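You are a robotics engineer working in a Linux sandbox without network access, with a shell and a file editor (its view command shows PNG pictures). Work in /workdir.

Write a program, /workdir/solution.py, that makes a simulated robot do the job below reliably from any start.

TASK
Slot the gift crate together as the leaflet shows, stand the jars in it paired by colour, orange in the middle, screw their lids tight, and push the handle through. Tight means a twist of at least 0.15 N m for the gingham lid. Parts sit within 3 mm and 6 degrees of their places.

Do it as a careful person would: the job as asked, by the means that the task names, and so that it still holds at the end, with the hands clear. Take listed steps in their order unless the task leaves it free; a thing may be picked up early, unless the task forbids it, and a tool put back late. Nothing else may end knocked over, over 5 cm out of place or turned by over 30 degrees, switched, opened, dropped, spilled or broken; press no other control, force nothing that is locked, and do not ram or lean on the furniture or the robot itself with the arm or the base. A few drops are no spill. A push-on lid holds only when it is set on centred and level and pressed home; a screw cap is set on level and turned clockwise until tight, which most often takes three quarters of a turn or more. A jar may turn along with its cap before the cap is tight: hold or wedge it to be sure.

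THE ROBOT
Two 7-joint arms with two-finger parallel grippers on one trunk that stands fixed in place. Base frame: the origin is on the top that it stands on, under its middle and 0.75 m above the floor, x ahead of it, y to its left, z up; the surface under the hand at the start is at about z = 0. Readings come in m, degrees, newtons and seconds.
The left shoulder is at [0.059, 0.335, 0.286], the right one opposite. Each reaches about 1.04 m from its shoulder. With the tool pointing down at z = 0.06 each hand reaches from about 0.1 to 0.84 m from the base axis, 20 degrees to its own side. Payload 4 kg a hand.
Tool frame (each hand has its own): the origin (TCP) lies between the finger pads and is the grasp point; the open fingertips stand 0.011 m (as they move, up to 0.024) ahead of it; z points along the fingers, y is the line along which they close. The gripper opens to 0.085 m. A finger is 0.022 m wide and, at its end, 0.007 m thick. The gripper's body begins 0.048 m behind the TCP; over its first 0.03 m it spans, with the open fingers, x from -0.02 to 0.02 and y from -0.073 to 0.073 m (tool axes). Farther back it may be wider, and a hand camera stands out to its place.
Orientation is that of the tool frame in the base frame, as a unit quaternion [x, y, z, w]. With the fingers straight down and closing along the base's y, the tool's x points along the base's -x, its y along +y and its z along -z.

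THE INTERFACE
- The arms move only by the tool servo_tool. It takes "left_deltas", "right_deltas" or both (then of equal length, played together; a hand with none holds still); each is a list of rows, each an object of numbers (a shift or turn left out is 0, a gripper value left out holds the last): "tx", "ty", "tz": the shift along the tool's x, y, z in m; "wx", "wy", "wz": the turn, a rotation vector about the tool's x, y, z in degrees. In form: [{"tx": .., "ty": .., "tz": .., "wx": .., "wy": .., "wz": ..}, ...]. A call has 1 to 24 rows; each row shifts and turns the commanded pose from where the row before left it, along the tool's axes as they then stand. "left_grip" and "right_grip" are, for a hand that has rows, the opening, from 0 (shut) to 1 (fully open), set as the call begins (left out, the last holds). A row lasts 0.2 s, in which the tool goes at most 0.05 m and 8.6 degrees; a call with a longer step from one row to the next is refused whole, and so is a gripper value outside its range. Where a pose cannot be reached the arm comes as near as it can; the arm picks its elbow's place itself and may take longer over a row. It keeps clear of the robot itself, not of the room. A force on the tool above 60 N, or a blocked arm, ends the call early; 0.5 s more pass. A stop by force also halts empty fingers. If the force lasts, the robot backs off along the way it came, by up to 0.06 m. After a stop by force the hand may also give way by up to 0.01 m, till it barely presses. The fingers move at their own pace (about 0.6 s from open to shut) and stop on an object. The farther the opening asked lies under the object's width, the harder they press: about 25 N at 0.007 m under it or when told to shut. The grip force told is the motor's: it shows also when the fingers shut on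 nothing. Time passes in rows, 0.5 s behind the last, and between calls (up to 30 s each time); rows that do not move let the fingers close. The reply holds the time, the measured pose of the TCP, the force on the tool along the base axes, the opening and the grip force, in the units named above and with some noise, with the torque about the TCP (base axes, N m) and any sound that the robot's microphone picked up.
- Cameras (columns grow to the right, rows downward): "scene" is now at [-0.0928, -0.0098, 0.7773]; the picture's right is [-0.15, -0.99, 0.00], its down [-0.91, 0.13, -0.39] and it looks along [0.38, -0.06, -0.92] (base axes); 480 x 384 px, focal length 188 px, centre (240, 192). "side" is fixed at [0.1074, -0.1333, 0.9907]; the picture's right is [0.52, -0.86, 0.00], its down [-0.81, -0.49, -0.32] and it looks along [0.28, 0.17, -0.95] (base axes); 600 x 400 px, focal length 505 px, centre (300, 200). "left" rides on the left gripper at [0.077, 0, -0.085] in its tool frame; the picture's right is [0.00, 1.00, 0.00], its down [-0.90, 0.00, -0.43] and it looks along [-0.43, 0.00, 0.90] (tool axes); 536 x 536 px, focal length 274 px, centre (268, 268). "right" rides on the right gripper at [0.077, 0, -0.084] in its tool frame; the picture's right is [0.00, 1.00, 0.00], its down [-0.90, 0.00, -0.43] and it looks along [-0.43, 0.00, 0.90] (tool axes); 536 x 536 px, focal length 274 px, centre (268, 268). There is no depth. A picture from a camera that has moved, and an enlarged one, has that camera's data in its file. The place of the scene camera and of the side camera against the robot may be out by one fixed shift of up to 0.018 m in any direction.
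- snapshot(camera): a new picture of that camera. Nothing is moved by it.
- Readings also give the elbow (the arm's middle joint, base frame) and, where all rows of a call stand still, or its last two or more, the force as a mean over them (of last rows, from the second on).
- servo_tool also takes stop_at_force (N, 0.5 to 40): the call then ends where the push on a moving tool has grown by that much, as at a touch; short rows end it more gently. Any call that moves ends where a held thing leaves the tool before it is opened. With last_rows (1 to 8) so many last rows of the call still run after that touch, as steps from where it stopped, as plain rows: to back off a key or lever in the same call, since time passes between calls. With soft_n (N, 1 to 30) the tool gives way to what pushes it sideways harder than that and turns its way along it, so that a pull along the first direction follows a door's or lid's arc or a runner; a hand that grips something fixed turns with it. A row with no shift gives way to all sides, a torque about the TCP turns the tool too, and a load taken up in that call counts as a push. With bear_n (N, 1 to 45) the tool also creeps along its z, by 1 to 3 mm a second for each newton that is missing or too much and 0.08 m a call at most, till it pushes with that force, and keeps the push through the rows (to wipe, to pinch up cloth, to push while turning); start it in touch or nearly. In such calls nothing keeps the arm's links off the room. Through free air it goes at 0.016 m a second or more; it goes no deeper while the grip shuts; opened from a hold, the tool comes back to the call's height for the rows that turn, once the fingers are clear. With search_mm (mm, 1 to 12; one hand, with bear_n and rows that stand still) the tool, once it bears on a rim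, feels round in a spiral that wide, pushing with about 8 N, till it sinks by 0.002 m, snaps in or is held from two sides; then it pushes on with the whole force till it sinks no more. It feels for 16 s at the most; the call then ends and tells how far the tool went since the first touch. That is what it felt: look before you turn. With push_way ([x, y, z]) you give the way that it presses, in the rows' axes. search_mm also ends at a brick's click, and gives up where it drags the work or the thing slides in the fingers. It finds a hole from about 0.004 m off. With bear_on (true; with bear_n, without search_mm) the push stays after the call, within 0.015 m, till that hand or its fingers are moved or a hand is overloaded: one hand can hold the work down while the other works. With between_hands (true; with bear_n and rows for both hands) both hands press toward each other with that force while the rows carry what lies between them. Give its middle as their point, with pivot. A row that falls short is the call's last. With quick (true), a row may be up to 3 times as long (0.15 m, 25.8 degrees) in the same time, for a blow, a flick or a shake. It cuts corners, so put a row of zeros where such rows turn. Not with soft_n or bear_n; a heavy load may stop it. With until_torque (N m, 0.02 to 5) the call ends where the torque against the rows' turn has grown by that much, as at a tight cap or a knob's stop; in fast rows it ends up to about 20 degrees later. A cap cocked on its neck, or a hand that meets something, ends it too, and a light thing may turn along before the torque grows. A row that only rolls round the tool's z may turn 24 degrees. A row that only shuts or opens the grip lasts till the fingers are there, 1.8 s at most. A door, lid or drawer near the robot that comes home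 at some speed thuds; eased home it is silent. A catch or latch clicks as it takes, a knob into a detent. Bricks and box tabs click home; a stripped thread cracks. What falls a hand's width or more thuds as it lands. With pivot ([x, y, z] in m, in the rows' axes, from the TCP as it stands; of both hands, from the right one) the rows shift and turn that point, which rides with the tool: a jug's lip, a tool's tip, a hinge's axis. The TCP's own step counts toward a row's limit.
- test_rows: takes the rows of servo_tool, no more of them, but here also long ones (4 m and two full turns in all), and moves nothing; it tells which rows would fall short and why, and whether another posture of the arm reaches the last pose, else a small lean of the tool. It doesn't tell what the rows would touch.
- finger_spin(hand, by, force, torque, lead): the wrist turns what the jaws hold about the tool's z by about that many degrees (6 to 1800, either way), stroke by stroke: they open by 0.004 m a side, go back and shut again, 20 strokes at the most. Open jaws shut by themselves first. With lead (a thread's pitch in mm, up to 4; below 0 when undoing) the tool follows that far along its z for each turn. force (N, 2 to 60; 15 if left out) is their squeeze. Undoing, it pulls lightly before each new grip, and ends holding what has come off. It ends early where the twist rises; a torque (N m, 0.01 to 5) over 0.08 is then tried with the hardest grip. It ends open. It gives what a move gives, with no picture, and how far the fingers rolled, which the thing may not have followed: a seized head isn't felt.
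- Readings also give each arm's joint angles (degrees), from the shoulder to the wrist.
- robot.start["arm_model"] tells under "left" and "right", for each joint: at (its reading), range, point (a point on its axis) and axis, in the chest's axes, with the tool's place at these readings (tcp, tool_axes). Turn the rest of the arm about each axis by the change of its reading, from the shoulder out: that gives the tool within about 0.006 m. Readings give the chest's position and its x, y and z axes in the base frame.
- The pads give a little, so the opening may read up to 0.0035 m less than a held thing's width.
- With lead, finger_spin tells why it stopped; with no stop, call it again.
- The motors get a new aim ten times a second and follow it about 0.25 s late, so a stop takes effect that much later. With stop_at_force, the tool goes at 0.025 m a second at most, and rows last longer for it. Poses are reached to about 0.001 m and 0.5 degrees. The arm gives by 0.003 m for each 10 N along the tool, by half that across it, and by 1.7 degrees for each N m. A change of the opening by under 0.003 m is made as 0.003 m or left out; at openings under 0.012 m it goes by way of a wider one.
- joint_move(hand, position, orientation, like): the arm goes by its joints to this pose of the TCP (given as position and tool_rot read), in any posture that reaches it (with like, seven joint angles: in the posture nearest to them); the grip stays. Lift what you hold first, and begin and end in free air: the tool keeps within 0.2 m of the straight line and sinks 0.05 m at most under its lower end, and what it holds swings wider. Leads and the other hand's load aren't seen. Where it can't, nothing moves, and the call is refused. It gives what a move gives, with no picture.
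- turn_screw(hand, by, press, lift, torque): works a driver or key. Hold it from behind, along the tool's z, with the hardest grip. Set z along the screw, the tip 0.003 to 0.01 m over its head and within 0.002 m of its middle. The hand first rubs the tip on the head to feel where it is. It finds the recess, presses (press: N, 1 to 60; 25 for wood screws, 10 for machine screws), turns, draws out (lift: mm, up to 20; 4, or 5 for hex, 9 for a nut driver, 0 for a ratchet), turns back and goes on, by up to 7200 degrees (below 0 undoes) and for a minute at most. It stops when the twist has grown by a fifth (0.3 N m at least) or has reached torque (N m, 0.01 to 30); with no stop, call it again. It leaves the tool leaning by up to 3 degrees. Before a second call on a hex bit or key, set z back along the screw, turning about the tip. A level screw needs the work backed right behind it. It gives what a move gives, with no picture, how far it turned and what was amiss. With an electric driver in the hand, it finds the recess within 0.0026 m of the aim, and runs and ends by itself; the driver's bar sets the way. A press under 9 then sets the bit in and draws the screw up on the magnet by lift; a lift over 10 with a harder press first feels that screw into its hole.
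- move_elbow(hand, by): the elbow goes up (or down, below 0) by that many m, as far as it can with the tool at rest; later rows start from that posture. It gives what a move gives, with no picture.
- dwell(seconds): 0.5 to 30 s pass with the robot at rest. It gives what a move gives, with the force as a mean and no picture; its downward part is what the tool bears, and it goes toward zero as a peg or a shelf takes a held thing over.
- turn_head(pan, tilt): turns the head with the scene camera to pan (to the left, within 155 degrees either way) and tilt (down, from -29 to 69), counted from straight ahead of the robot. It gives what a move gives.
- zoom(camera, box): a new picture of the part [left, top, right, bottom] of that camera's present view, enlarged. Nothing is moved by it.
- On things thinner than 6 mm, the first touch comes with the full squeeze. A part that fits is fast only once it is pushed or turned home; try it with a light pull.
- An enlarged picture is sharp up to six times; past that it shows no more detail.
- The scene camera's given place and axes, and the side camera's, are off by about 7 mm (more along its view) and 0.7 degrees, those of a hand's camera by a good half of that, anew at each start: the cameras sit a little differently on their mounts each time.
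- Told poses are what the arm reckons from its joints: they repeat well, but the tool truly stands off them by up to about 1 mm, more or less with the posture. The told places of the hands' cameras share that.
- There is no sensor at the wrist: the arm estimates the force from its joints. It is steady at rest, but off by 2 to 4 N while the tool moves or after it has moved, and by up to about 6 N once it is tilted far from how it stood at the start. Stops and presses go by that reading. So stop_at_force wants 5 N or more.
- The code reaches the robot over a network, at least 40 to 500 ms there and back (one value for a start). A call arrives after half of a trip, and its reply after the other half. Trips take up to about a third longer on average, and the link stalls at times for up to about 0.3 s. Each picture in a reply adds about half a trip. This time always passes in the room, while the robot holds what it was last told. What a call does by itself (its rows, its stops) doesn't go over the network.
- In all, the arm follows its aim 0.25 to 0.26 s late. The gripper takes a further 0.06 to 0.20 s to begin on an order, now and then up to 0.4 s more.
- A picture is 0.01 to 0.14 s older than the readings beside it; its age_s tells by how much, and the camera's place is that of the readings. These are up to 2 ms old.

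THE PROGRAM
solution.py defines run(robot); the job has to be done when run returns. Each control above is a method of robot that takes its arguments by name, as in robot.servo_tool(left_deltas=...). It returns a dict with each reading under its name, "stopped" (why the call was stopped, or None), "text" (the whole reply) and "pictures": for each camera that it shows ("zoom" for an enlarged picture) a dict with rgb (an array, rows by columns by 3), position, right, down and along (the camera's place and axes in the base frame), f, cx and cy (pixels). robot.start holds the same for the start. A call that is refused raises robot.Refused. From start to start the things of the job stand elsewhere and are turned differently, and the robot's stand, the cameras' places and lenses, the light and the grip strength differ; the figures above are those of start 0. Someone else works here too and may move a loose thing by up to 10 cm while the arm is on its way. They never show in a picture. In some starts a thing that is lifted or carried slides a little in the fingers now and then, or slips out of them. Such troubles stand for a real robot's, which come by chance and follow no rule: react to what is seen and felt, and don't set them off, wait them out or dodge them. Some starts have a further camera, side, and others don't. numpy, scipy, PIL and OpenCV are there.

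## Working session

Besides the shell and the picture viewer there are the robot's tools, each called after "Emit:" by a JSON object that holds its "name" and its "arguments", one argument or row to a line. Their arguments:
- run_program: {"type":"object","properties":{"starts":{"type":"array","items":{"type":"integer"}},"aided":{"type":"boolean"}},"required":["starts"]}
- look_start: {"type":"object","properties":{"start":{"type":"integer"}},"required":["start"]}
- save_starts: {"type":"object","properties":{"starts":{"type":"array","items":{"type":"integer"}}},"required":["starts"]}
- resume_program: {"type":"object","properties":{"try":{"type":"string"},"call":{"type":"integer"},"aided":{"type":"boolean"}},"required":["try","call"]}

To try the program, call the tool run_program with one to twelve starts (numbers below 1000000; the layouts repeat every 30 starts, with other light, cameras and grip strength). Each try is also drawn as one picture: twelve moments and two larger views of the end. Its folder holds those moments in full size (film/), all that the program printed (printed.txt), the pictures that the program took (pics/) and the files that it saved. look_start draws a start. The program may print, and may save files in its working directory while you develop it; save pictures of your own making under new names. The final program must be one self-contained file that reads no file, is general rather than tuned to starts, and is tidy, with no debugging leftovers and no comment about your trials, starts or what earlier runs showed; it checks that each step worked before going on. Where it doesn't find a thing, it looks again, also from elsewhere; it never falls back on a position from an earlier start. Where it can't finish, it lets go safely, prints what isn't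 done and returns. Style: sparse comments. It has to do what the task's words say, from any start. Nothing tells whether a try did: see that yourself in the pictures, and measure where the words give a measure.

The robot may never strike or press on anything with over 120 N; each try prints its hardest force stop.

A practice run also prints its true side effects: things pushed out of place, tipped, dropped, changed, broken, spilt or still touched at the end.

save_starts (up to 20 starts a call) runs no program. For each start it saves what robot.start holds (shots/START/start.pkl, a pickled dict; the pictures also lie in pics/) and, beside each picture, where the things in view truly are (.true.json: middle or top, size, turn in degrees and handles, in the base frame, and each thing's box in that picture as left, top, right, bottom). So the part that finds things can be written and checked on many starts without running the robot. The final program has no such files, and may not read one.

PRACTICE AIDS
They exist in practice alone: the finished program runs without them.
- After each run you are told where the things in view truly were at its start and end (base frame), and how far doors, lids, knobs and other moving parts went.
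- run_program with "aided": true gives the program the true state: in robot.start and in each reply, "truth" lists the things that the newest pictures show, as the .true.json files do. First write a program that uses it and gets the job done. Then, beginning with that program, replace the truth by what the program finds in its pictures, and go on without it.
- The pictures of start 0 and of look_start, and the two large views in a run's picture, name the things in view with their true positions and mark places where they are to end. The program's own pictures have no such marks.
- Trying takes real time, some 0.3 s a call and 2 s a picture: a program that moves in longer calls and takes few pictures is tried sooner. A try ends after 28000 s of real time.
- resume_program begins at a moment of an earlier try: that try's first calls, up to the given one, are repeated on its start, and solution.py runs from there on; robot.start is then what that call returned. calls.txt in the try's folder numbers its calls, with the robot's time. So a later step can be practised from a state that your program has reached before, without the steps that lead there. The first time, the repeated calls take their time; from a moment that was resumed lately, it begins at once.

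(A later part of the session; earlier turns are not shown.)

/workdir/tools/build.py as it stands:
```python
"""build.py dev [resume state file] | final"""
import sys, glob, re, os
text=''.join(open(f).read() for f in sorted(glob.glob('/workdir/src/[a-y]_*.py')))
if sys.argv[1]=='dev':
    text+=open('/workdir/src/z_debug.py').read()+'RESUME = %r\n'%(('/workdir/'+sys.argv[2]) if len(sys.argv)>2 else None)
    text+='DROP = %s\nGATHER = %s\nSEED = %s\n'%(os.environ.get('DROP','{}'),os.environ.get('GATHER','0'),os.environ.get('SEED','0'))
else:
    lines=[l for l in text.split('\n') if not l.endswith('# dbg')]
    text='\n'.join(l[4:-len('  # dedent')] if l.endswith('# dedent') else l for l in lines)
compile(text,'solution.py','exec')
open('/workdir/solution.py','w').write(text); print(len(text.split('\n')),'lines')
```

```bash
cd /workdir; cat src/c_find.py | head -330
```

```text
# ---------------------------------------------------------------- finding things

class Chart:
    """Pictures laid over a surface and merged. Rows run along x, columns along y."""

    def __init__(self, views, centre, half, level, cell=1.5 * MM, known=()):
        self.views, self.cell, self.low, self.known = views, cell, np.asarray(centre[:2]) - half, known
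        flat = np.indices(np.round(2 * np.asarray(half) / cell).astype(int)).transpose(1, 2, 0) * cell + self.low
        self.points = np.dstack([flat, level(flat) * np.ones(flat.shape[:2])]).astype(np.float32)

    def mean(self, tint, treat=lambda values: values):
        total, weights = 0, np.full((*self.points.shape[:2], 1), 0.1, np.float32)
        for view in self.views:
            pixels = view.project(self.points).astype(np.float32)
            weight = sample(view.uncovered, pixels) * np.minimum(view.sharpness(self.points), 1.2)[..., None].astype(np.float32) ** 2
            if weight.max() > 0.05:
                total, weights = total + treat(sample(view.layer(tint), pixels)) * weight, weights + weight
        return total / weights

    def grain(self):
        """The edges that run away from known things."""
        grain = self.mean(shade, doubled) + np.zeros(2, np.float32)
        for thing in self.known:
            outline = cv2.convexHull(((apply(thing.T, thing.model.corners)[:, :2] - self.low) / self.cell)[:, ::-1].astype(np.int32))
            cv2.polylines(cv2.fillConvexPoly(grain, outline, 0), [outline], True, 0, int(0.012 / self.cell))
        return grain

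    def peaks(self, score, apart, count):
        size = 2 * int(apart / self.cell) + 1
        cells = np.argwhere((score >= cv2.dilate(score, np.ones((size, size)))) & (score > 0))
        cells = cells[np.argsort(-score[tuple(cells.T)])[:count]]
        return [self.points[i, j].astype(float) for i, j in cells]

    def discs(self, radius):
        n = int(radius / self.cell) + 3
        x, y = np.mgrid[-n:n + 1, -n:n + 1]
        band, angle = np.exp(-(np.hypot(x, y) - radius / self.cell) ** 2), 2 * np.arctan2(y, x)
        cosine, sine = cv2.split(self.grain())
        return (cv2.filter2D(cosine, -1, band * np.cos(angle)) + cv2.filter2D(sine, -1, band * np.sin(angle))) / band.sum()

    def rectangles(self, length, width, count, whole=True):
        """The best places and headings for an outline of this size; unless it has to be whole, its ends may be faint."""
        grain, (rows, columns) = self.grain(), self.points.shape[:2]
        a, b, size = length / self.cell / 2, width / self.cell / 2, int(np.hypot(rows, columns))
        found = []
        for yaw in np.arange(0, 180, np.degrees(2 / a)):
            turn = rot('z', yaw)[:2, :2]
            origin = np.array([rows, columns]) / 2 - turn @ [size / 2, size / 2]
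            field = cv2.warpAffine(grain @ np.float32([np.cos(np.radians(2 * yaw)), np.sin(np.radians(2 * yaw))]),
                                   np.c_[turn, origin][::-1], (size, size), flags=cv2.INTER_LINEAR | cv2.WARP_INVERSE_MAP)
            along, ends = cv2.blur(-field, (int(a) | 1, 1)), cv2.blur(field, (1, max(int(1.6 * b), 2) | 1))
            i, j = int(round(a)), int(round(b))
            sides = np.maximum([np.minimum(along[:-2 * j, i + k:size - i + k], along[2 * j:, i + k:size - i + k]) for k in (-i // 2, i // 2)], 0)
            tips = np.maximum([ends[j:-j, :-2 * i], ends[j:-j, 2 * i:]], 0)
            score = sides.min(0) * tips.min(0) if whole else sides.mean(0) * sides.max(0) * (0.3 + tips.sum(0))
            for _ in range(4 if whole else 12):
                _, best, _, (u, v) = cv2.minMaxLoc(score)
                cv2.circle(score, (u, v), 12, 0, -1)
                found.append((best, self.low + self.cell * (origin + turn @ [u + i, v + j]), yaw))
        kept = []
        for best, place, yaw in sorted(found, key=lambda entry: -entry[0]):
            if best > 0.002 and len(kept) < count and not any(
                    np.linalg.norm(place - p) < (0.012 if whole else 0.025) and abs(wrap(yaw - y, 180)) < 12 for p, y in kept):
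                kept.append((place, yaw))
        return kept


def base_pose(x, y, yaw, z=MAT + BASE.thickness / 2):
    return pose([x, y, z], rot('z', yaw) @ rot('x', 90))


def find_base(view, centre, half):
    chart = Chart([view], centre, half, lambda _: MAT + BASE.thickness, 2 * MM)
    fits = [fit(BASE, base_pose(*place, yaw), [view], (8, 8, 8, 3, 3, 4), reach=(first, 6, 4, 2.5, 1.5, 1.5))
            for place, yaw in chart.rectangles(BASE.length, BASE.height, 3) for first in (6, 14)]
    return max(fits + [(None, 0.0)], key=lambda found: found[1])


def calibrate(views, rough):
    """Find the camera's true seat and white balance from several views of the base, and the base's pose."""
    mount, corners = views[0].mount, box((-0.1, 0.1), (0.006,), (-0.07, 0.07))
    views = [view for view in views if view.sees(apply(rough, corners)).sum() >= 3]

    def misses(x):
        mount.error = pose(x[:3], spin(x[3:6]))
        points = apply(base_pose(*x[6:]), corners)
        return np.concatenate([x[:3] * 60, x[3:6] * 30] + [(view.project(points) - seen).ravel() for view, seen in sightings])

    x = np.r_[np.zeros(6), rough[:2, 3], heading(rough[:3, 0])]
    for least in (0.7, 0.8):
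        sightings = []
        for view in views:
            T, score = find_base(view, rough[:2, 3], (0.15, 0.15))
            if score > least:
                turned = pose(R=rot('y', 0 if T[:3, 0] @ rough[:3, 0] > 0 else 180))
                sightings.append((view, view.project(apply(T @ turned, corners))))
        if len(sightings) < 4:
            return rough, 0.0
        x = least_squares(misses, x, x_scale='jac', loss='soft_l1', f_scale=0.5).x
        misses(x)
    T, score = fit(BASE, base_pose(*x[6:]), views, (5, 5, 0.3, 0.1, 0.1, 2), reach=(3, 2, 1.5, 1.5), mount=mount)
    beside = apply(T, box((-0.135, -0.12, 0.12, 0.135), (-0.006,), np.linspace(-0.06, 0.06, 7)))
    felt = np.vstack([sample(view.rgb, view.project(beside[view.sees(beside)])) for view in views])
    gain = np.array([118, 140, 160]) / np.median(felt, axis=0)
    mount.gain = (gain / gain.max()).astype(np.float32)
    return T, score


class Thing:
    """Something on the table. Once it is part of the crate, seat is its pose in the crate's frame."""

    def __init__(self, model, T, score=1.0):
        self.model, self.T, self.score = model, T, score
        self.jam = self.seat = None
        self.tries = 0

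    @property
    def place(self):
        return self.T[:3, 3]

    def overlaps(self, other):
        if self.model is LID and other.model is JAR:
            return other.model.distance(apply(inverse(other.T) @ self.T, [UP * LID.height / 2]))[0] < -1 * MM
        core = self.model.skin[::7] * 0.7
        inside = other.model.distance(apply(inverse(other.T) @ self.T, np.vstack([core, core / 2]))) < 1 * MM
        return inside.mean() > 0.15


class Crate:
    """The plates that stand in the crate so far, as one model."""

    def __init__(self, parts):
        self.parts, self.tint = parts, shade

    def edges(self, view, T):
        found = []
        for number, part in enumerate(self.parts):
            points, halves, sign, group = part.model.edges(view, T @ part.seat)
            seen = view.sees(points, [(other.model, T @ other.seat) for other in self.parts if other is not part])
            found.append((points[seen], halves[seen], sign[seen], np.full(seen.sum(), number)))
        return [np.concatenate(column) for column in zip(*found)]

    def likeliest(self, views, T, places, others, count):
        """Of these places and yaws near the pose T, the ones that lay most edges on edges."""
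        merit = np.zeros(len(places))
        for view in views:
            points, halves = self.edges(view, T)[:2]
            seen = view.sees(points, others)
            if seen.any():
                normal = unit((view.project(points + halves) - view.project(points - halves))[seen, ::-1] * [1, -1])
                local, image = apply(inverse(T), points[seen]), cv2.GaussianBlur(view.layer(shade), (0, 0), 2)
                pixels = np.array([view.project(apply(pose([*place[:2], 0], rot('z', yaw)), local)) for place, yaw in places])
                step = sample(image, pixels + 1.5 * normal) - sample(image, pixels - 1.5 * normal)
                merit += np.sqrt(np.linalg.norm(step, axis=2)).sum(1)
        return [places[k] for k in np.argsort(-merit)[:count]]


class Rummage:
    """A search for a thing that may lie any way round, by the edges that the known things do not explain."""

    def __init__(self, room, views, centre, half, known):
        self.room, self.views, self.centre, self.half, self.known = room, views, centre, half, known
        self.free, self.grain = {}, {}
        for view in views:
            self.free[view] = view.uncovered.copy()
            for thing in known:
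                points, halves = thing.model.edges(view, thing.T)[:2]
                seen = view.sees(points, room.nearby(thing.model, thing.T, [thing]))
                ends = view.project(points[seen, None] + halves[seen, None] * [[-1.5], [1.5]])
                cv2.polylines(self.free[view], list(ends.round().astype(np.int32)), False, 0, 3)
            self.grain[view] = cv2.GaussianBlur(doubled(view.layer(shade)) * self.free[view][..., None], (0, 0), 1.5)

    def along(self, view, points, ways):
        """How strongly the picture has edges through these points that run these ways."""
        pixels = view.project(points)
        u, v = np.moveaxis(unit(view.project(points + ways) - pixels), -1, 0)
        grain = sample(self.grain[view], pixels)
        return grain[..., 0] * (u * u - v * v) - grain[..., 1] * 2 * u * v

    def is_open(self, points, margin):
        """True for points in the search area that belong to no known thing."""
        free = (np.abs(points[:, :2] - self.centre) < self.half).all(1)
        for thing in self.known + self.room.fixtures[2:]:
            free &= thing.model.distance(apply(inverse(thing.T), points)) > margin
        return free

    def lines(self, longest, count):
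        """Straight edges in space: each line of a picture is raised to where the other pictures show it too."""
        levels, found = np.arange(0, 0.13, 2.5 * MM)[:, None], []
        pairs, parts = np.indices((len(levels),) * 2).reshape(2, -1), np.linspace(0.05, 0.95, 7)[:, None]
        for view in self.views:
            for channel in (0, 2):
                segments = cv2.createLineSegmentDetector().detect(np.ascontiguousarray(view.rgb[..., channel]))[0]
                for ends in [] if segments is None else segments.reshape(-1, 2, 2):
                    a, b = (view.on_level(np.tile(end, (len(levels), 1)), levels) for end in ends)
                    if (not 0.014 < np.linalg.norm(a[8] - b[8]) < 1.2 * longest or (np.abs(a[8] + b[8] - 2 * np.r_[self.centre, 0]) > 2 * self.half).any()
                            or sample(self.free[view], ends[0] + parts * (ends[1] - ends[0])).mean() < 0.5):
                        continue
                    a, b = a[pairs[0]], b[pairs[1]]
                    gentle = np.abs(unit(b - a)[:, 2]) < 0.7
                    a, b = a[gentle, None], b[gentle, None]
                    merit = np.mean([self.along(other, a + parts * (b - a), unit(b - a) * MM).mean(1) for other in self.views if other is not view], 0)
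                    k = np.argmax(merit)
                    found.append((merit[k] * np.linalg.norm(b[k] - a[k]) ** 0.3, a[k, 0], b[k, 0], view))
        kept = []
        for _, a, b, view in sorted(found, key=lambda entry: -entry[0]):
            middle, way, points = (a + b) / 2, unit(b - a), a + parts * (b - a)
            on_rim = (np.abs(self.room.beyond_tray(points) + 3 * MM) < 8 * MM).all() and middle[2] < 0.02
            if len(kept) < count and not on_rim and self.is_open(points, 1 * MM).mean() > 0.5 and not any(
                    np.linalg.norm(np.cross(points - m, w), axis=1).max() < 3 * MM and abs((middle - m) @ w) < 0.04 for m, w, _ in kept):
                kept.append((middle, way, view))
        return kept

    def by_lines(self, model):
        """Turns of the model, each with the shifts that lay one of its edges on a line."""
        axes = {HANDLE: [UP], END: unit(np.array([(1, 0, 0), (-34.2, 0, 55), (34.2, 0, -55)]))}.get(model, [np.eye(3)[0]])
        rolls = {END: 60, HANDLE: 1}.get(model, 30)
        for (middle, way, view), axis, roll in product(self.lines(0.03 if model is JAR else 2 * model.reach, 12 if model is END else 24), axes, range(rolls)):
            T = pose(middle, spin(way * 2 * np.pi * roll / rolls) @ swing(axis, way))
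            points, halves = model.edges(view, T)[:2]
            parallel = np.abs(unit(halves) @ way) > 0.995
            if parallel.any():
                yield T, middle - np.vstack([points[parallel] + halves[parallel] * part for part in (-0.7, 0.7)])

    def by_colour(self):
        """Turns of a lid, each with shifts, round the places that look red from all sides."""
        span = np.arange(-self.half, self.half, 4 * MM)
        grid = np.stack(np.meshgrid(span + self.centre[0], span + self.centre[1], np.arange(0.008, 0.1, 0.006)), -1)
        red, places = 0, []
        for view in self.views:
            mask = view.layer(reddish)[..., 0] * view.uncovered
            for thing in self.known:
                if thing.model is LID or thing.jam == 'cherry':
                    cv2.fillConvexPoly(mask, cv2.convexHull(view.project(apply(thing.T, thing.model.corners)).astype(np.int32)), 0.1)
            red = red + np.sqrt(np.abs(sample(cv2.GaussianBlur(mask, (0, 0), 9), view.project(grid))[..., 0]))
        for _ in range(4):
            places.append(grid.reshape(-1, 3)[red.argmax()])
            red[np.linalg.norm((grid - places[-1]) * [1, 1, 0.7], axis=-1) < 0.02] = 0
        axes = [rot('z', yaw) @ rot('y', tilt) for tilt in range(0, 181, 15) for yaw in np.arange(0, 360, 360 / (1 + int(23 * np.sin(np.radians(tilt)))))]
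        return ((pose(place, R), box(*[np.arange(-9, 10, 3) * MM] * 3)) for place in places for R in axes)

    def guesses(self, model, count):
        ranked = []
        for T, shifts in self.by_colour() if model is LID else self.by_lines(model):
            shifts = shifts[shifts[:, 2] + apply(T, model.corners)[:, 2].min() > -4 * MM]
            if len(shifts):
                edges = [(view, *looks_of(model, T, [view]).edges(view, T)[:2]) for view in best_views(self.views, T[None, :3, 3], 4)]
                merit = np.hstack([self.along(view, points[::2] + shifts[:, None], halves[::2]) for view, points, halves in edges]).mean(1)
                ranked.append((merit.max(), shifted(T, shifts[merit.argmax()])))
        kept = []
        for merit, T in sorted(ranked, key=lambda entry: -entry[0]):
            if len(kept) < count and not any(map(Thing(model, T).overlaps, self.known)) and not any(
                    close_to(T @ pose(R=turn), other, 5 * MM, 20) for other in kept for turn in model.turns):
                kept.append(T)
        return kept


class Room:
    """What is known of the table: the tray, the leaflet, the crate's frame and the things."""

    def __init__(self, views, base):
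        self.frame = pose([*base[:2, 3], 0], rot('z', wrap(heading(base[:3, 0]) - 90, 180)))
        self.things = [Thing(BASE, base)]
        self.things[0].seat = base_pose(0, 0, 90)
        self.centre, self.half = np.r_[base[0, 3] + 0.05, base[1, 3]], np.array([0.3, 0.46])
        chart = Chart(views, self.centre, self.half + [0.08, 0], lambda _: MAT, 3 * MM)
        outline = largest_patch(chart.mean(BLUE)[..., 0] > 0.45)
        if outline is None:
            raise Trouble('the tray is not to be seen')
        middle, size, angle = cv2.minAreaRect((chart.low + outline * chart.cell).astype(np.float32))
        self.tray, self.tray_half = pose([*middle, 0], rot('z', angle)), (np.array(size) + chart.cell) / 2 + 7 * MM
        self.leaflet = self.find_leaflet(views)
        self.fixtures = [Thing(Solid([box((-1, 1), (-1, 1), (-0.1, 0))]), np.eye(4)),
                         Thing(Solid([box(*np.outer(self.tray_half, (-1, 1)), (-0.1, MAT - 0.5 * MM))]), self.tray)]
        self.fixtures += [self.leaflet] if self.leaflet else []

    def find_leaflet(self, views):
        chart = Chart(views, self.centre + [0.22, 0], (0.14, 0.38), lambda _: 0.0, 2 * MM)
        white = (chart.mean(WHITE)[..., 0] > 0.4) & (self.beyond_tray(chart.points) > 0)
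        outline = largest_patch(cv2.morphologyEx(white.astype(np.uint8), cv2.MORPH_OPEN, np.ones((2, 2))))
        if outline is None or np.ptp(outline[:, 1]) * chart.cell < 0.15:
            return None
        points = chart.low + outline * chart.cell
        depths = [(points @ rot('z', yaw)[:2, :2], yaw) for yaw in np.arange(-25, 25, 0.5)]
        local, yaw = max(depths, key=lambda entry: np.sum(entry[0][:, 0] < np.percentile(entry[0][:, 0], 2) + 3 * MM))
        front = np.percentile(local[:, 0], 2)
        foot = local[local[:, 0] < front + 0.012, 1]
        tent = [(x, y, z) for y in (foot.min(), foot.max()) for x, z in ((front, 0), (front + 0.115, 0.28), (front + 0.25, 0))]
        return Thing(Solid([tent]), pose(R=rot('z', yaw)))

    def beyond_tray(self, points):
        local = (points[..., :2] - self.tray[:2, 3]) @ self.tray[:2, :2]
        return (np.abs(local) - self.tray_half).max(-1)

    def floor(self, points, ease=0.012):
        return MAT * np.clip(0.5 - self.beyond_tray(points) / (2 * ease), 0, 1)

    def over_base(self, thing):
        return BASE.distance(apply(inverse(self.things[0].T), [[*thing.place[:2], MAT + 6 * MM]]))[0] < 0

    def threaded(self, thing):
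        """True for a handle that passes through a hole."""
        holes = [apply(end.T, END.hole) for end in self.things if end.model is END and end.seat is not None]
        return thing.model is HANDLE and HANDLE.distance(apply(inverse(thing.T), holes)).min() < -1 * MM

    def others(self, *but):
        return [(thing.model, thing.T) for thing in self.things if thing not in but]

    def guesses(self, model, lying, whole, views, centre, half, known):
        """Poses worth testing; each entry lists the turns that one place may have."""
        def chart(height, cell=1.5 * MM):
            return Chart(views, centre, half, lambda points: self.floor(points) + height, cell, () if whole else known)

        def at(place, height, yaws, R=np.eye(3)):
            return [pose([*place[:2], self.floor(place) + height], rot('z', yaw) @ R) for yaw in yaws]

        def patches(chart, tint, radius, count):
            return chart.peaks(cv2.GaussianBlur(chart.mean(tint), (0, 0), radius / chart.cell), 0.018, count)

        def bars(height, length, width, count, R, under=0.0):
            return [[shifted(at(place, height - under, [yaw], R)[0], rot('z', yaw)[:, 0] * slide * MM) for slide in slides]
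                    for place, yaw in chart(height).rectangles(length, width, count * (2 - whole), whole)]

        many, slides = 12 if np.prod(half) > 0.03 else 5, [0] if whole else range(-18, 19, 6)
        if model is JAR:
            tops = chart(47.4 * MM)
            return [at(p, 26 * MM, range(0, 90, 10)) for p in tops.peaks(tops.discs(16.4 * MM), 0.018, many + 2)]
        if model is LID:
```

```bash
cd /workdir; sed -n 331,580p src/c_find.py; cat tools/off.py tools/ed.py tools/feas.py tools/cases.py
```

```text
            return [at(p, 5.5 * MM, [0]) for p in patches(chart(8 * MM, 2 * MM), reddish, 0.011, 2 * many)]
        if model is HANDLE:
            return bars((14 * MM, 6 * MM)[lying], HANDLE.height, 12 * MM, many // 2, rot('y', 90))
        if model is END and not lying:
            return [at(p, 63 * MM, range(0, 180, 8)) for z in (0.118, 0.09)
                    for p in patches(chart(z, 2 * MM), GREEN, 0.006, many // 2)]
        if model is END:
            return [[T @ pose([0, 0, 0.014]) for T in at(p, 4 * MM, range(0, 360, 8), rot('x', 90))]
                    for p in patches(chart(8 * MM, 3 * MM), GREEN, 0.03, 3)]
        if lying:
            return [[T @ pose(R=rot('y', turn)) for T in poses] for turn in (0, 180)
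                    for poses in bars(8 * MM, model.length, model.height, many // 2, rot('x', 90), 4 * MM)]
        return bars(model.height, model.length, 8 * MM, many, np.eye(3), model.height / 2)

    def nearby(self, model, T, but, within=0.04):
        return [(m, P) for m, P in self.others(*but) if np.linalg.norm(P[:2, 3] - T[:2, 3]) < m.reach + model.reach + within]

    def measure(self, model, T, views, but=(), enough=0.0, count=4):
        """Fit a model near a pose, on the views that show it best."""
        views, near = best_views(views, apply(T, model.corners[::3]), count), self.nearby(model, T, but)
        thing = Thing(model, *best_fit(looks_of(model, T, views), T, views, (4.5, 4.5, 4.5, 8, 8, 8), near, T[:3, :3], enough))
        if looks_of(model, T, views) is LID and thing.score > 0.25:
            thing.T, thing.score = fit_checks(thing.T, views, (3, 3, 4, 10, 10, 3), near)
        if model is HANDLE:
            thing.T = x_up(thing.T)
        else:
            self.settle(thing, views, near)
        self.judge(thing, views)
        return thing

    def measure_seated(self, thing, views, seat):
        """Measure a part that is thought to stand level at a seat. A lid's checks repeat, so a fit far from it counts less."""
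        if thing.model is LID:
            T, near = pose([*(self.frame @ seat)[:2, 3], thing.place[2]], thing.T[:3, :3]), self.nearby(LID, thing.T, [thing])
            fits = [fit_checks(shifted(T, beside), views, (2, 2, 2.5, 6, 6, 3), near, turns=[0]) for beside in [0, *ring(3 * MM, 0, 6)]]
            return Thing(LID, *max(fits, key=lambda found: found[1] + agreement(LID, found[0], views, near) / 2
                                   - 60 * max(np.linalg.norm((found[0] - T)[:2, 3]) - 2.5 * MM, 0)))
        level = shifted(thing.T, 0, swing(thing.T[:3, 2], UP))
        level[2, 3] = self.frame[2, 3] + {END: 73, SIDE: 40, JAR: 47}.get(thing.model, 36) * MM
        return Thing(thing.model, *best_fit(thing.model, level, views, (2, 2, 0, 0, 0, 4), self.nearby(thing.model, level, [thing]), enough=0.7))

    def measure_held(self, lid, view):
        """Measure a lid that may have tipped or slid in the fingers. Its outline and their middle tell which check is which."""
        axes, near, best = view.tool[:3, :3], self.nearby(LID, lid.T, [lid]), (0.0, lid.T, 0.0)

        def off_centre(T):
            return apply(inverse(view.tool), T[:3, 3])[1]

        for tilt, slide in product((0, -15, 15, -30, 30, -45, 45), (0, -4 * MM, 4 * MM)):
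            start = shifted(lid.T, axes @ [slide, -off_centre(lid.T), 0], spin(axes[:, 1] * np.radians(tilt)))
            T, score = fit_checks(start, [view], (3, 0.7, 2, 0.4, 5, 6), near, axes)
            merit = score + agreement(LID, T, [view], near) / 2 - 0.1 * max(abs(off_centre(T)) / MM - 0.5, 0)
            best = max(best, (merit, T, score), key=lambda found: found[0])
            if best[0] > 0.85:
                break
        return best[1:]

    def seat(self, thing, T, height):
        """Make a thing part of the crate, level at this height."""
        seen = inverse(self.frame) @ T
        thing.seat = pose([*seen[:2, 3], height], rot('z', heading(seen[:3, 0])))
        thing.T = self.frame @ thing.seat

    def locate_jar(self, jar, views):
        """Measure where an open jar stands in its cell."""
        T, score = max((fit(JAR, shifted(jar.T, beside), views, (2, 2, 0, 0, 0, 6), (4, 3, 2, 1.5, 1.5), self.nearby(JAR, jar.T, [jar]))
                        for beside in [0, *ring(3 * MM, 0, 6)]), key=lambda found: found[1])
        trace('locate jar', score)  # dbg
        if score > 0.55:
            self.seat(jar, T, jar.seat[2, 3])

    def jar_turn(self, jar, T, view, about):
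        """How far a jar at the pose T is turned, given roughly how far."""
        fits = [fit(JAR, T @ pose(R=rot('z', about + more)), [view], (0.5, 0.5, 0, 0, 0, 5), (4, 3, 2, 1.5, 1.5), self.nearby(JAR, T, [jar]))
                for more in (0, -8, 8)]
        return wrap(heading(max(fits, key=lambda found: found[1])[0][:3, 0]) - heading(T[:3, 0]))

    def settle(self, thing, views, near):
        """Rest a thing level on what is under it, if the pictures agree."""
        k = np.argmax(np.abs(thing.T[2, :3]))
        axis = thing.T[:3, k] * np.sign(thing.T[2, k])
        z = MAT * (self.beyond_tray(thing.place) < 0) + BASE.thickness * self.over_base(thing) + np.ptp(thing.model.corners[:, k]) / 2
        if abs(thing.place[2] - z) < 0.008 and angle_between(axis, UP) < 10 and thing.score > 0.4:
            level = shifted(lowered(thing.T, z, views), 0, swing(axis, UP))
            model = GINGHAM if looks_of(thing.model, level, views) is LID else looks_of(thing.model, level, views)
            T, score = max((fit(model, shifted(level, beside), views, (3, 3, 0, 0, 0, 6), (3, 2, 1.5, 1.5), near)
                            for beside in [0, *ring(2.5 * MM, 0, 4 * (model is JAR))]), key=lambda found: found[1])
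            if score > thing.score - (0.1 if isinstance(model, Plate) else 0.25):
                thing.T, thing.score = T, max(score, thing.score)

    def search(self, model, views, count, centre=None, half=None, but=(), thorough=True):
        """Look for so many more things of this kind than the room holds. Returns the best fits, with some doubtful ones."""
        centre, half = (self.centre, self.half) if centre is None else (centre, np.array([half, half]))
        known = [thing for thing in self.things if thing not in but]
        tried = []
        for lying, whole in ((0, True), (1, True), (0, False), (1, False))[:{JAR: 1, LID: 1, END: 2}.get(model, 2 + 2 * thorough)]:
            fresh = []
            for poses in self.guesses(model, lying, whole, views, centre, half, known + distinct(tried, known, 0.7, count) + self.fixtures[2:]):
                guess = Thing(model, poses[0])
                if not any(guess.overlaps(thing) for thing in known if thing.model is not BASE):
                    if len(poses) > 1:
                        best = best_views(views, apply(guess.T, model.corners[::3]), 3)
                        guess.T = max(poses, key=lambda T: fit(model, T, best, (4, 4, 1, 1, 1, 3), reach=(4,))[1])
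                    fresh.append(self.measure(model, guess.T, views, but))
            tried += [thing if thing.score > 0.72 else self.measure(model, thing.T, views, but, 0.72)
                      for thing in distinct(fresh, known, 0.25, count + 1)]
            if len(distinct(tried, known, 0.7, count)) == count:
                break
        LOG.extend((model.name, 0, t.place.round(3), round(t.score, 2), t.jam, t.T) for t in tried)  # dbg
        return distinct(tried, known, 0.3, count + 2)

    def rummage(self, model, views, centre, half=0.2):
        """The best fits for a thing that may have tumbled near a place."""
        guesses = Rummage(self, views, centre[:2], half, self.things).guesses(model, 14)
        found = distinct([self.measure(model, T, views, count=7) for T in guesses], self.things, 0.25, 4)
        return distinct([self.measure(model, thing.T, views, (), 0.72, 7) for thing in found], self.things, 0.3, 4)

    def track(self, thing, views):
        """Measure a loose thing again, or find it nearby if it was moved. Forgets a thing that isn't found."""
        seen = self.measure(thing.model, thing.T, views, [thing], 0.72)
        if thing.model is JAR and (seen.score < 0.7 or seen.T[2, 2] < -0.7):
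            # An upright jar's shoulder can pass for the foot of one that stands on its head.
            seen = max([seen, *self.search(JAR, views, 1, thing.place[:2], 0.04, [thing])], key=lambda jar: jar.score + jar.T[2, 2] / 20)
        if seen.score < SURE or seen.jam != thing.jam:
            found = self.search(thing.model, views[-1:], 2, thing.place[:2], 0.16, [thing])
            seen = next((other for other in found if other.score > SURE and other.jam == thing.jam), None)
        if seen:
            thing.T, thing.score = seen.T, seen.score
        else:
            self.things.remove(thing)
        return seen is not None

    def fit_crate(self, views):
        """The crate's frame as these views show it, or None."""
        crate = Crate([thing for thing in self.things if thing.seat is not None and isinstance(thing.model, Plate)])

        def fit_from(place, yaw):
            return fit(crate, pose([*place[:2], 0], rot('z', yaw)), views, (4, 4, 1.5, 0.2, 0.2, 2), (8, 5, 3, 2, 1.5, 1.5),
                       self.others(*crate.parts))

        yaw = heading(self.frame[:3, 0])
        frame, score = fit_from(self.frame[:2, 3], yaw)
        if score < 0.6:
            chart = Chart(views, self.frame[:2, 3], (0.24, 0.24), lambda _: MAT + BASE.thickness, 2 * MM)
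            starts = [(place, yaw + wrap(turn - 90 - yaw, 180)) for place, turn in chart.rectangles(BASE.length, BASE.height, 4)]
            for shifts, turns in ((4, 3), (11, 12)):
                near = [(self.frame[:3, 3] + [0.004 * x, 0.004 * y, 0], yaw + 2.5 * turn)
                        for x, y, turn in product(*[range(-count, count + 1) for count in (shifts, shifts, turns)])]
                starts += crate.likeliest(views, self.frame, near, self.others(*crate.parts), 6)
                frame, score = max([(frame, score)] + [fit_from(*start) for start in starts], key=lambda found: found[1])
                if score > 0.5:
                    break
                starts = []
        trace('crate', score, frame)  # dbg
        return frame if score > 0.45 else None

    def track_crate(self, views):
        frame = self.fit_crate(views)
        if frame is None:
            return False
        self.frame = lowered(frame, 0.0, views)
        for thing in self.things:
            if thing.seat is not None:
                thing.T = self.frame @ thing.seat
        return True

    def resting_places(self, thing, top, views, middle):
        """Poses for a thing, with what now faces top turned up, where these views show most bare mat round it."""
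        R = swing(top, UP) @ thing.T[:3, :3]
        chart = Chart(views, middle, (0.16, 0.18), lambda _: MAT, 3 * MM)
        bare = cv2.distanceTransform(np.pad(chart.mean(BLUE)[..., 0] > 0.3, 1).astype(np.uint8), cv2.DIST_L2, 3)[1:-1, 1:-1] * chart.cell
        poses = [pose(place - UP * (thing.model.corners @ R[2]).min(), rot('z', yaw) @ R)
                 for place in chart.peaks(bare, 0.03, 5) for yaw in range(0, 360, 30)]
        room = [sample(bare, (apply(T, thing.model.skin)[:, :2] - chart.low)[:, ::-1] / chart.cell).min() for T in poses]
        return [T for T, space in zip(poses, room) if space >= 0.6 * max(room)]

    def unswept(self, points, views):
        """The share of these points that stand over the mat and that no view shows to be clear, as beside a rack."""
        doubtful = (self.beyond_tray(points) < -0.012) & (points[:, 2] < MAT + 0.014)
        for view in views:
            doubtful &= ~(view.sees(points) & (sample(view.layer(BLUE), view.project(points))[:, 0] > 0.5))
        return doubtful.mean()

    def share(self, tint, points, views):
        values = [(sample(view.layer(tint), view.project(points[seen])).mean(), seen.mean() * view.sharpness(points[0]) ** 2)
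                  for view in views for seen in [view.sees(points)] if seen.any()]
        return np.average([v for v, _ in values], weights=[w for _, w in values]) if values else 0.0

    def judge(self, thing, views):
        """Mark down a fit whose colours are wrong or that stands where nothing can."""
        if self.leaflet and self.leaflet.model.distance(apply(inverse(self.leaflet.T), thing.place[None]))[0] < 0:
            thing.score = 0.0
        corners = apply(thing.T, thing.model.corners)
        thing.score *= np.clip((corners[:, 2] - self.floor(corners)).min() / 0.012 + 1.6, 0.3, 1)
        length = np.diag(np.ptp(thing.model.corners, axis=0))[2 * (thing.model is HANDLE)]
        spine = apply(thing.T, np.outer(np.linspace(-0.46, 0.46, 16), length))
        if self.beyond_tray(thing.place) > 0.04 and thing.place[2] < 0.08:
            plain = spine if isinstance(thing.model, Plate) else ring(0.035, 0, 16) + thing.place * [1, 1, 0.3]
            thing.score *= np.clip(3.7 - 4 * self.share(VIVID, plain, views), 0, 1)
        if thing.model is JAR:
            top = np.vstack([ring(r, 0.022 if thing.T[2, 2] > 0.7 else -0.015, 8) for r in (0.006, 0.012)])
            faces = [top, rounded_square(19, 6, 10) * MM] if thing.T[2, 2] > 0.7 else [top]
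            shares = {jam: max(self.share(mask, apply(thing.T, face), views) for face in faces) for jam, mask in JAMS.items()}
            thing.jam = max(shares, key=shares.get)
            thing.score *= min(1, shares[thing.jam] / 0.3)
        elif thing.model is END:
            thing.score *= min(1, self.share(GREEN, apply(thing.T, box((-0.02, 0, 0.02), (0,), (-0.03, 0, 0.03))), views) / 0.6)
        elif looks_of(thing.model, thing.T, views) is HOLLOW:
            inside = apply(thing.T, ring(0.008, 0, 12))
            thing.score *= min(1.2 - self.share(chequered, inside, views), 1.25 * self.share(reddish, inside, views), 1)
        elif thing.model is not LID:
            thing.score *= np.clip(1.2 - 2.5 * self.share(FELT, spine, views), 0, 1)


def looks_of(model, T, views):
    """The model to fit. A lid whose top is turned away is known by its mouth."""
    return HOLLOW if model is LID and max(unit(view.eye - T[:3, 3]) @ T[:3, 2] for view in views) < 0.55 else model


def distinct(things, known, least, most):
    """The best few fits that overlap neither each other nor a known thing."""
    kept = []
    for thing in sorted(things, key=lambda thing: -thing.score):
        if thing.score > least and len(kept) < most and not any(map(thing.overlaps, known + kept)):
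            kept.append(thing)
    return kept


def lowered(T, z, views):
    """A pose moved along the line of sight to a known height."""
    sight = T[:3, 3] - np.mean([view.eye for view in views], axis=0)
    return shifted(T, sight * (z - T[2, 3]) / sight[2])


def best_views(views, points, count):
    """The views of one camera that show these points best."""
    merit = {view: view.sharpness(points.mean(0)) * view.sees(points).mean() for view in views}
    ranked = sorted(views, key=merit.get, reverse=True)
    return max(([view for view in ranked if view.mount is mount][:count] for mount in {view.mount for view in views}),
               key=lambda chosen: sum(merit[view] for view in chosen))


def largest_patch(mask):
    outlines = cv2.findContours(mask.astype(np.uint8), cv2.RETR_EXTERNAL, cv2.CHAIN_APPROX_NONE)[0]
    return max(outlines, key=cv2.contourArea)[:, 0, ::-1] if outlines else None
LOG = []  # dbg
import sys,time; sys.path.insert(0,'tools'); sys.path.insert(0,'.')
import solution as S, det, dev, pickle, numpy as np
from solution import *
from dev import draw, draw_solid, mont, load, truth
S.trace=lambda *a: print(*map(S.fmt,a))
for name in ('View','Mount'): setattr(dev,name,getattr(S,name))
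for n in ('find_base','calibrate','Room'): setattr(det,n,getattr(S,n))
class Rb: pass
def survey_job(s):
    views,room=det.setup(f'runs/012_start{s}')
    rb=Rb(); rb.start=pickle.load(open(f'shots/{s%30}/start.pkl','rb'))
    job=Job(rb); job.room=room
    for a in job.arms: a.stance=a.park; a.tool=frame_of(a.park)
    return job,views
def replay(run):
    d=pickle.load(open(run+'/looks.pkl','rb')); mounts={}
    for n,(e,g) in d['mounts'].items(): mounts[n]=S.Mount(); mounts[n].error,mounts[n].gain=e,g
    import glob; out=[]
    files={n:sorted(f for f in glob.glob(f'{run}/pics/*_{n}.png') if not f.endswith(f'/000_{n}.png')) for n in mounts}
    for n in files: files[n].sort(key=lambda f:int(f.split('/')[-1].split('_')[0]))
    for n in files:
        k=sum(l['arm']==n for l in d['looks']); files[n]=files[n][len(files[n])-k:] if 'end real' in open(run+'/log.txt').read() else files[n]
    for l in d['looks']:
        f=files[l['arm']].pop(0)
        v=S.View(load(f),mounts[l['arm']],l['tool'],l['opening'],[(hand(l['other'][0]),l['other'][1])]); v.info=l; v.file=f; v.call=l['call']; out.append(v)
    return out
class R(Room):
    def __init__(s,d,state=None):
        s.frame=d['frame']; s.things=[]
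        if state:
            st=pickle.load(open(state,'rb')); s.__dict__.update(st['rest'])
            s.fixtures=[Thing(Solid(p),T) for p,T in st['fixtures']]; s.leaflet=s.fixtures[2] if len(s.fixtures)>2 else None
        for name,T,score,jam,seat in d['things']:
            t=Thing(S.MODELS[name],T,score); t.jam,t.seat=jam,seat; s.things.append(t)
from PIL import Image
def crop(v,centre,half=45,k=5,marks=()):
    c=np.round(v.project(np.asarray(centre))).astype(int); im=cv2.copyMakeBorder(v.rgb.astype(np.uint8),300,300,300,300,0)
    im=cv2.resize(im[300+c[1]-half:300+c[1]+half,300+c[0]-half:300+c[0]+half],None,fx=k,fy=k,interpolation=cv2.INTER_CUBIC)
    for pts,col in marks:
        for p in (v.project(pts)-c+half+0.5)*k-0.5: cv2.circle(im,(int(round(p[0])),int(round(p[1]))),1,col,-1)
    return im
def sheet(ims,n=4,path='v/m.png'):
    ims=list(ims); ims+=[ims[0]*0]*(-len(ims)%n)
    Image.fromarray(np.vstack([np.hstack(ims[i:i+n]) for i in range(0,len(ims),n)])).save(path)
def job_at(run, call, state=None):
    """A job with the room as it was at the last look up to this call."""
    import glob
    vs=replay(run); v=[v for v in vs if v.call<=call][-1]
    rb=Rb(); rb.start=pickle.load(open('shots/0/start.pkl','rb'))
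    job=Job(rb); job.room=R(v.info['things'], state or sorted(glob.glob(run+'/state*.pkl'))[0])
    for a in job.arms:
        a.stance=a.park; a.tool=frame_of(a.park); a.mount=next(w.mount for w in vs if w.info['arm']==a.name)
        if a.name==v.info['arm']:
            a.tool=v.tool; a.opening=v.opening; a.stance=a.stance_for(v.tool)
            if v.info['held']:
                a.in_hand=v.info['held'][1]; a.held=min(job.room.things,key=lambda t:np.linalg.norm(t.place-(v.tool@a.in_hand)[:3,3]))
        else: a.opening,a.tool=v.info['other']; a.stance=a.stance_for(a.tool)
    return job,[w for w in vs if w.call<=call]
def sub(f,a,b,n=1):
    f='/workdir/src/'+f
    s=open(f).read(); assert s.count(a)>=1,(f,a); assert n==0 or s.count(a)==1,('many',f,a); open(f,'w').write(s.replace(a,b))
"""feas.py part [cases] : which plan each dropped thing gets"""
from cases import *
LOGS=[]; S.trace=lambda *a: LOGS.append(a)
cs=cases(sorted(glob.glob('runs/034*')))
OLD={}
for f in glob.glob('v/rum_*.pkl'): OLD.update(pickle.load(open(f,'rb')))
def setup(k):
    c=cs[k]; d=pickle.load(open(c['run']+'/looks.pkl','rb'))
    l=[l for l in d['looks'] if l['call'] in c['calls']][-7:][0]
    rb=Rb(); rb.start=pickle.load(open('shots/0/start.pkl','rb')); job=Job(rb); job.room=R(l['things'],c['run']+'/state0.pkl')
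    for a in job.arms: a.stance=a.park; a.tool=frame_of(a.park)
    n,T,sc,jam=OLD[k][0]; t=Thing(S.MODELS[n],T,sc); t.jam=jam; job.room.things.append(t)
    for s in job.steps:
        s.thing=next((x for x in job.room.things if x.seat is not None and x.model is s.model and np.linalg.norm(x.seat[:3,3]-s.seat[:3,3])<0.01),None)
    step=next(s for s in job.steps if s.model is t.model and s.jam==t.jam and not s.thing)
    return job,t,step
if __name__=='__main__':
  for k,c in enumerate(cs):
    if not OLD.get(k) or (len(sys.argv)>2 and str(k) not in sys.argv[2:]) or (len(sys.argv)==2 and k%2!=int(sys.argv[1])): continue
    job,t,step=setup(k); t0=time.time(); LOGS.clear()
    try:
        arm,g=Planner(job.room,t,job.goals(step)).choose(job.arms); how='%s %.0f lean %.0f w%.0f'%(LOGS[-1][1],LOGS[-1][3],angle_between((t.T@g.G)[:3,2],-UP),g.width*1000)
    except Trouble: how='NONE'
    print(k,t.model.name.split()[0],'%.2f'%t.score,(t.place*100).round().astype(int),'z%.0f y%.0f'%(angle_between(t.T[:3,2],UP),angle_between(t.T[:3,1],UP)),how,'%.0fs'%(time.time()-t0),flush=True)
"""Drop cases: the views taken after each drop."""
from off import *
import glob, functools, os
@functools.lru_cache(2)
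def views_of(run): return replay(run)
def cases(runs):
    out=[]
    for run in runs:
        d=pickle.load(open(run+'/looks.pkl','rb')); marks=[int(l.split()[0]) for l in open(run+'/log.txt') if '=== step' in l or '=== end' in l]
        for x in d['drops'] or []:
            end=min([m for m in marks if m>x['call']]+[1e9])
            calls=[l['call'] for l in d['looks'] if x['call']<l['call']<=end]
            out.append(dict(x,run=run,calls=calls))
    return out
def case_views(c): return [v for v in views_of(c['run']) if v.call in c['calls']]
def case_truth(c):
    vs=case_views(c); before=[v for v in views_of(c['run']) if v.call<c['call']]
    now={}
    for v in vs:
        for t in v.info['truth'] or []:
            if c['name'] in t['name'] and (not c['jam'] or c['jam'] in t['name']): now[tuple(np.round(t['centre'],3))]=t
    known=[T[:3,3] for n,T,s,j,seat in vs[0].info['things']['things'] if n==c['name']] if vs else []
    return [t for t in now.values() if all(np.linalg.norm(t['centre']-k)>0.012 for k in known)]
if __name__=='__main__':
    for k,c in enumerate(cases(sorted(glob.glob(sys.argv[1])))):
        print(k,c['run'][5:],c['call'],c['name'],c['T'][:3,3].round(2),len(c['calls']),[(np.round(t['centre'],3).tolist(),t.get('tilt')) for t in case_truth(c)])
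```

```bash
cd /workdir; python3 tools/build.py final; for s in 121 124; do echo "=== $s"; grep -E "TROUBLE|test |plan |=== step|DROP|drop" runs/041_start$s/log.txt | cut -c1-220 | tail -32; done
```

```text
=== 121
237 436 test right right hand would fall short: row 10, 11, 12 (row 10: the arm would meet the other arm; short by 0.047 m and 0.0 degrees; another posture of the arm reaches the last pose)
237 436 plan direct end 355.2 right [  0.2315   0.2005   0.088  -90.3609  -0.5959 -57.8715] 0.022
238 436 test right right hand would fall short: row 10, 11, 12 (row 10: the arm would meet the other arm; short by 0.038 m and 0.0 degrees; another posture of the arm reaches the last pose)
238 436 plan direct end 361.8 right [  0.2302   0.2131   0.0889 -83.711   13.6888 -56.9892] 0.022
239 436 test right right hand would fall short: row 10, 11, 12 (row 10: the arm would meet the other arm; short by 0.015 m and 0.0 degrees; another posture of the arm reaches the last pose)
239 436 TROUBLE the end is out of reach
241 441 plan direct end 369.9 right [  0.2314   0.1865   0.088  -90.3609  -0.5959 -57.8715] 0.022
243 446 test right right hand would fall short: row 10, 11, 12 (row 10: the arm would meet the other arm; short by 0.029 m and 0.0 degrees; another posture of the arm reaches the last pose)
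243 446 plan direct end 376.3 right [  0.2298   0.1739   0.089  -97.0138 -14.8691 -56.7903] 0.022
244 446 test right right hand would fall short: row 10, 11, 12 (row 10: the arm would meet the other arm; short by 0.047 m and 0.0 degrees; another posture of the arm reaches the last pose)
244 446 plan direct end 384.2 right [  0.2315   0.2005   0.088  -90.3609  -0.5959 -57.8715] 0.022
245 446 test right right hand would fall short: row 10, 11, 12 (row 10: the arm would meet the other arm; short by 0.038 m and 0.0 degrees; another posture of the arm reaches the last pose)
245 446 plan direct end 390.8 right [  0.2302   0.2131   0.0889 -83.711   13.6888 -56.9892] 0.022
246 446 test right right hand would fall short: row 10, 11, 12 (row 10: the arm would meet the other arm; short by 0.015 m and 0.0 degrees; another posture of the arm reaches the last pose)
246 446 plan direct end 398.9 right [  0.2314   0.1865   0.088  -90.3609  -0.5959 -57.8715] 0.022
247 446 test right right hand would fall short: row 10, 11, 12 (row 10: the arm would meet the other arm; short by 0.029 m and 0.0 degrees; another posture of the arm reaches the last pose)
247 446 plan direct end 405.3 right [  0.2298   0.1739   0.089  -97.0138 -14.8691 -56.7903] 0.022
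248 446 test right right hand would fall short: row 10, 11, 12 (row 10: the arm would meet the other arm; short by 0.047 m and 0.0 degrees; another posture of the arm reaches the last pose)
248 446 TROUBLE the end is out of reach
250 452 plan direct end 413.2 right [  0.2315   0.2005   0.088  -90.3609  -0.5959 -57.8715] 0.022
252 456 test right right hand would fall short: row 10, 11, 12 (row 10: the arm would meet the other arm; short by 0.038 m and 0.0 degrees; another posture of the arm reaches the last pose)
252 456 plan direct end 419.8 right [  0.2302   0.2131   0.0889 -83.711   13.6888 -56.9892] 0.022
253 456 test right right hand would fall short: row 10, 11, 12 (row 10: the arm would meet the other arm; short by 0.015 m and 0.0 degrees; another posture of the arm reaches the last pose)
253 456 plan direct end 428 right [  0.2314   0.1865   0.088  -90.3609  -0.5959 -57.8715] 0.022
254 456 test right right hand would fall short: row 10, 11, 12 (row 10: the arm would meet the other arm; short by 0.029 m and 0.0 degrees; another posture of the arm reaches the last pose)
254 456 plan direct end 434.3 right [  0.2298   0.1739   0.089  -97.0138 -14.8691 -56.7903] 0.022
255 456 test right right hand would fall short: row 10, 11, 12 (row 10: the arm would meet the other arm; short by 0.047 m and 0.0 degrees; another posture of the arm reaches the last pose)
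255 456 plan direct end 442.2 right [  0.2315   0.2005   0.088  -90.3609  -0.5959 -57.8715] 0.022
256 456 test right right hand would fall short: row 10, 11, 12 (row 10: the arm would meet the other arm; short by 0.038 m and 0.0 degrees; another posture of the arm reaches the last pose)
256 456 plan direct end 448.8 right [  0.2302   0.2131   0.0889 -83.711   13.6888 -56.9892] 0.022
257 456 test right right hand would fall short: row 10, 11, 12 (row 10: the arm would meet the other arm; short by 0.015 m and 0.0 degrees; another posture of the arm reaches the last pose)
257 456 TROUBLE the end is out of reach
=== 124
255 565 plan moved side 400.5 right [   0.4089    0.1455    0.0415 -102.3394  -27.423   -45.2208] 0.022
256 565 test right right hand would fall short: row 11, 12 (row 11: the arm would meet the other arm; short by 0.045 m and 0.0 degrees; another posture of the arm reaches the last pose)
256 565 plan moved side 418 right [   0.4086    0.1315    0.0413 -102.3394  -27.423   -45.2208] 0.022
257 565 test right right hand would fall short: row 11 (row 11: the arm would meet the other arm; short by 0.034 m and 0.0 degrees; another posture of the arm reaches the last pose)
257 565 plan moved side 423.5 right [   0.4089    0.1455    0.0415 -102.3394  -27.423   -45.2208] 0.022
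258 565 test right right hand would fall short: row 11, 12 (row 11: the arm would meet the other arm; short by 0.045 m and 0.0 degrees; another posture of the arm reaches the last pose)
258 565 plan moved side 441 right [   0.4086    0.1315    0.0413 -102.3394  -27.423   -45.2208] 0.022
259 565 test right right hand would fall short: row 11 (row 11: the arm would meet the other arm; short by 0.034 m and 0.0 degrees; another posture of the arm reaches the last pose)
259 565 plan moved side 446.5 right [   0.4089    0.1455    0.0415 -102.3394  -27.423   -45.2208] 0.022
260 565 test right right hand would fall short: row 11, 12 (row 11: the arm would meet the other arm; short by 0.045 m and 0.0 degrees; another posture of the arm reaches the last pose)
260 565 TROUBLE the side is out of reach
262 588 plan moved side 464 right [   0.4086    0.1315    0.0413 -102.3394  -27.423   -45.2208] 0.022
266 601 plan moved side 460.3 right [   0.4085    0.1317    0.0411 -102.3134  -27.5244  -45.286 ] 0.022
267 601 test right right hand would fall short: row 10 (row 10: the arm would meet the other arm; short by 0.033 m and 0.0 degrees; another posture of the arm reaches the last pose)
267 601 plan moved side 465.8 right [   0.4087    0.1457    0.0412 -102.3134  -27.5244  -45.286 ] 0.022
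268 601 test right right hand would fall short: row 10, 11 (row 10: the arm would meet the other arm; short by 0.047 m and 0.0 degrees; another posture of the arm reaches the last pose)
268 601 plan moved side 483.3 right [   0.4085    0.1317    0.0411 -102.3134  -27.5244  -45.286 ] 0.022
269 601 test right right hand would fall short: row 10 (row 10: the arm would meet the other arm; short by 0.033 m and 0.0 degrees; another posture of the arm reaches the last pose)
269 601 plan moved side 488.8 right [   0.4087    0.1457    0.0412 -102.3134  -27.5244  -45.286 ] 0.022
270 601 test right right hand would fall short: row 10, 11 (row 10: the arm would meet the other arm; short by 0.047 m and 0.0 degrees; another posture of the arm reaches the last pose)
270 601 plan moved side 506.3 right [   0.4085    0.1317    0.0411 -102.3134  -27.5244  -45.286 ] 0.022
271 601 test right right hand would fall short: row 10 (row 10: the arm would meet the other arm; short by 0.033 m and 0.0 degrees; another posture of the arm reaches the last pose)
271 601 plan moved side 511.8 right [   0.4087    0.1457    0.0412 -102.3134  -27.5244  -45.286 ] 0.022
272 601 test right right hand would fall short: row 10, 11 (row 10: the arm would meet the other arm; short by 0.047 m and 0.0 degrees; another posture of the arm reaches the last pose)
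272 601 TROUBLE the side is out of reach
277 644 plan moved side 535.4 right [  0.4089   0.1331   0.0408 -96.7351 -14.1349 -47.9647] 0.022
280 650 plan moved side 531.3 right [   0.4089    0.1457    0.0413 -102.3207  -27.4987  -45.2418] 0.022
281 650 test right right hand would fall short: row 10, 11 (row 10: the arm would meet the other arm; short by 0.045 m and 0.0 degrees; another posture of the arm reaches the last pose)
281 650 plan moved side 535.8 right [  0.4091   0.1331   0.0408 -96.7483 -14.1128 -47.921 ] 0.022
285 669 plan moved side 535.5 right [   0.4087    0.1323    0.0408 -102.2501  -27.9379  -45.4866] 0.022
291 686 TROUBLE the right arm was stopped: out of reach
296 691 TROUBLE the right arm was stopped: out of reachTraceback (most recent call last):
  File "/workdir/tools/build.py", line 10, in <module>
    compile(text,'solution.py','exec')
    ~~~~~~~^^^^^^^^^^^^^^^^^^^^^^^^^^^
  File "solution.py", line 2121
    break
IndentationError: expected an indented block after 'if' statement on line 2119
```

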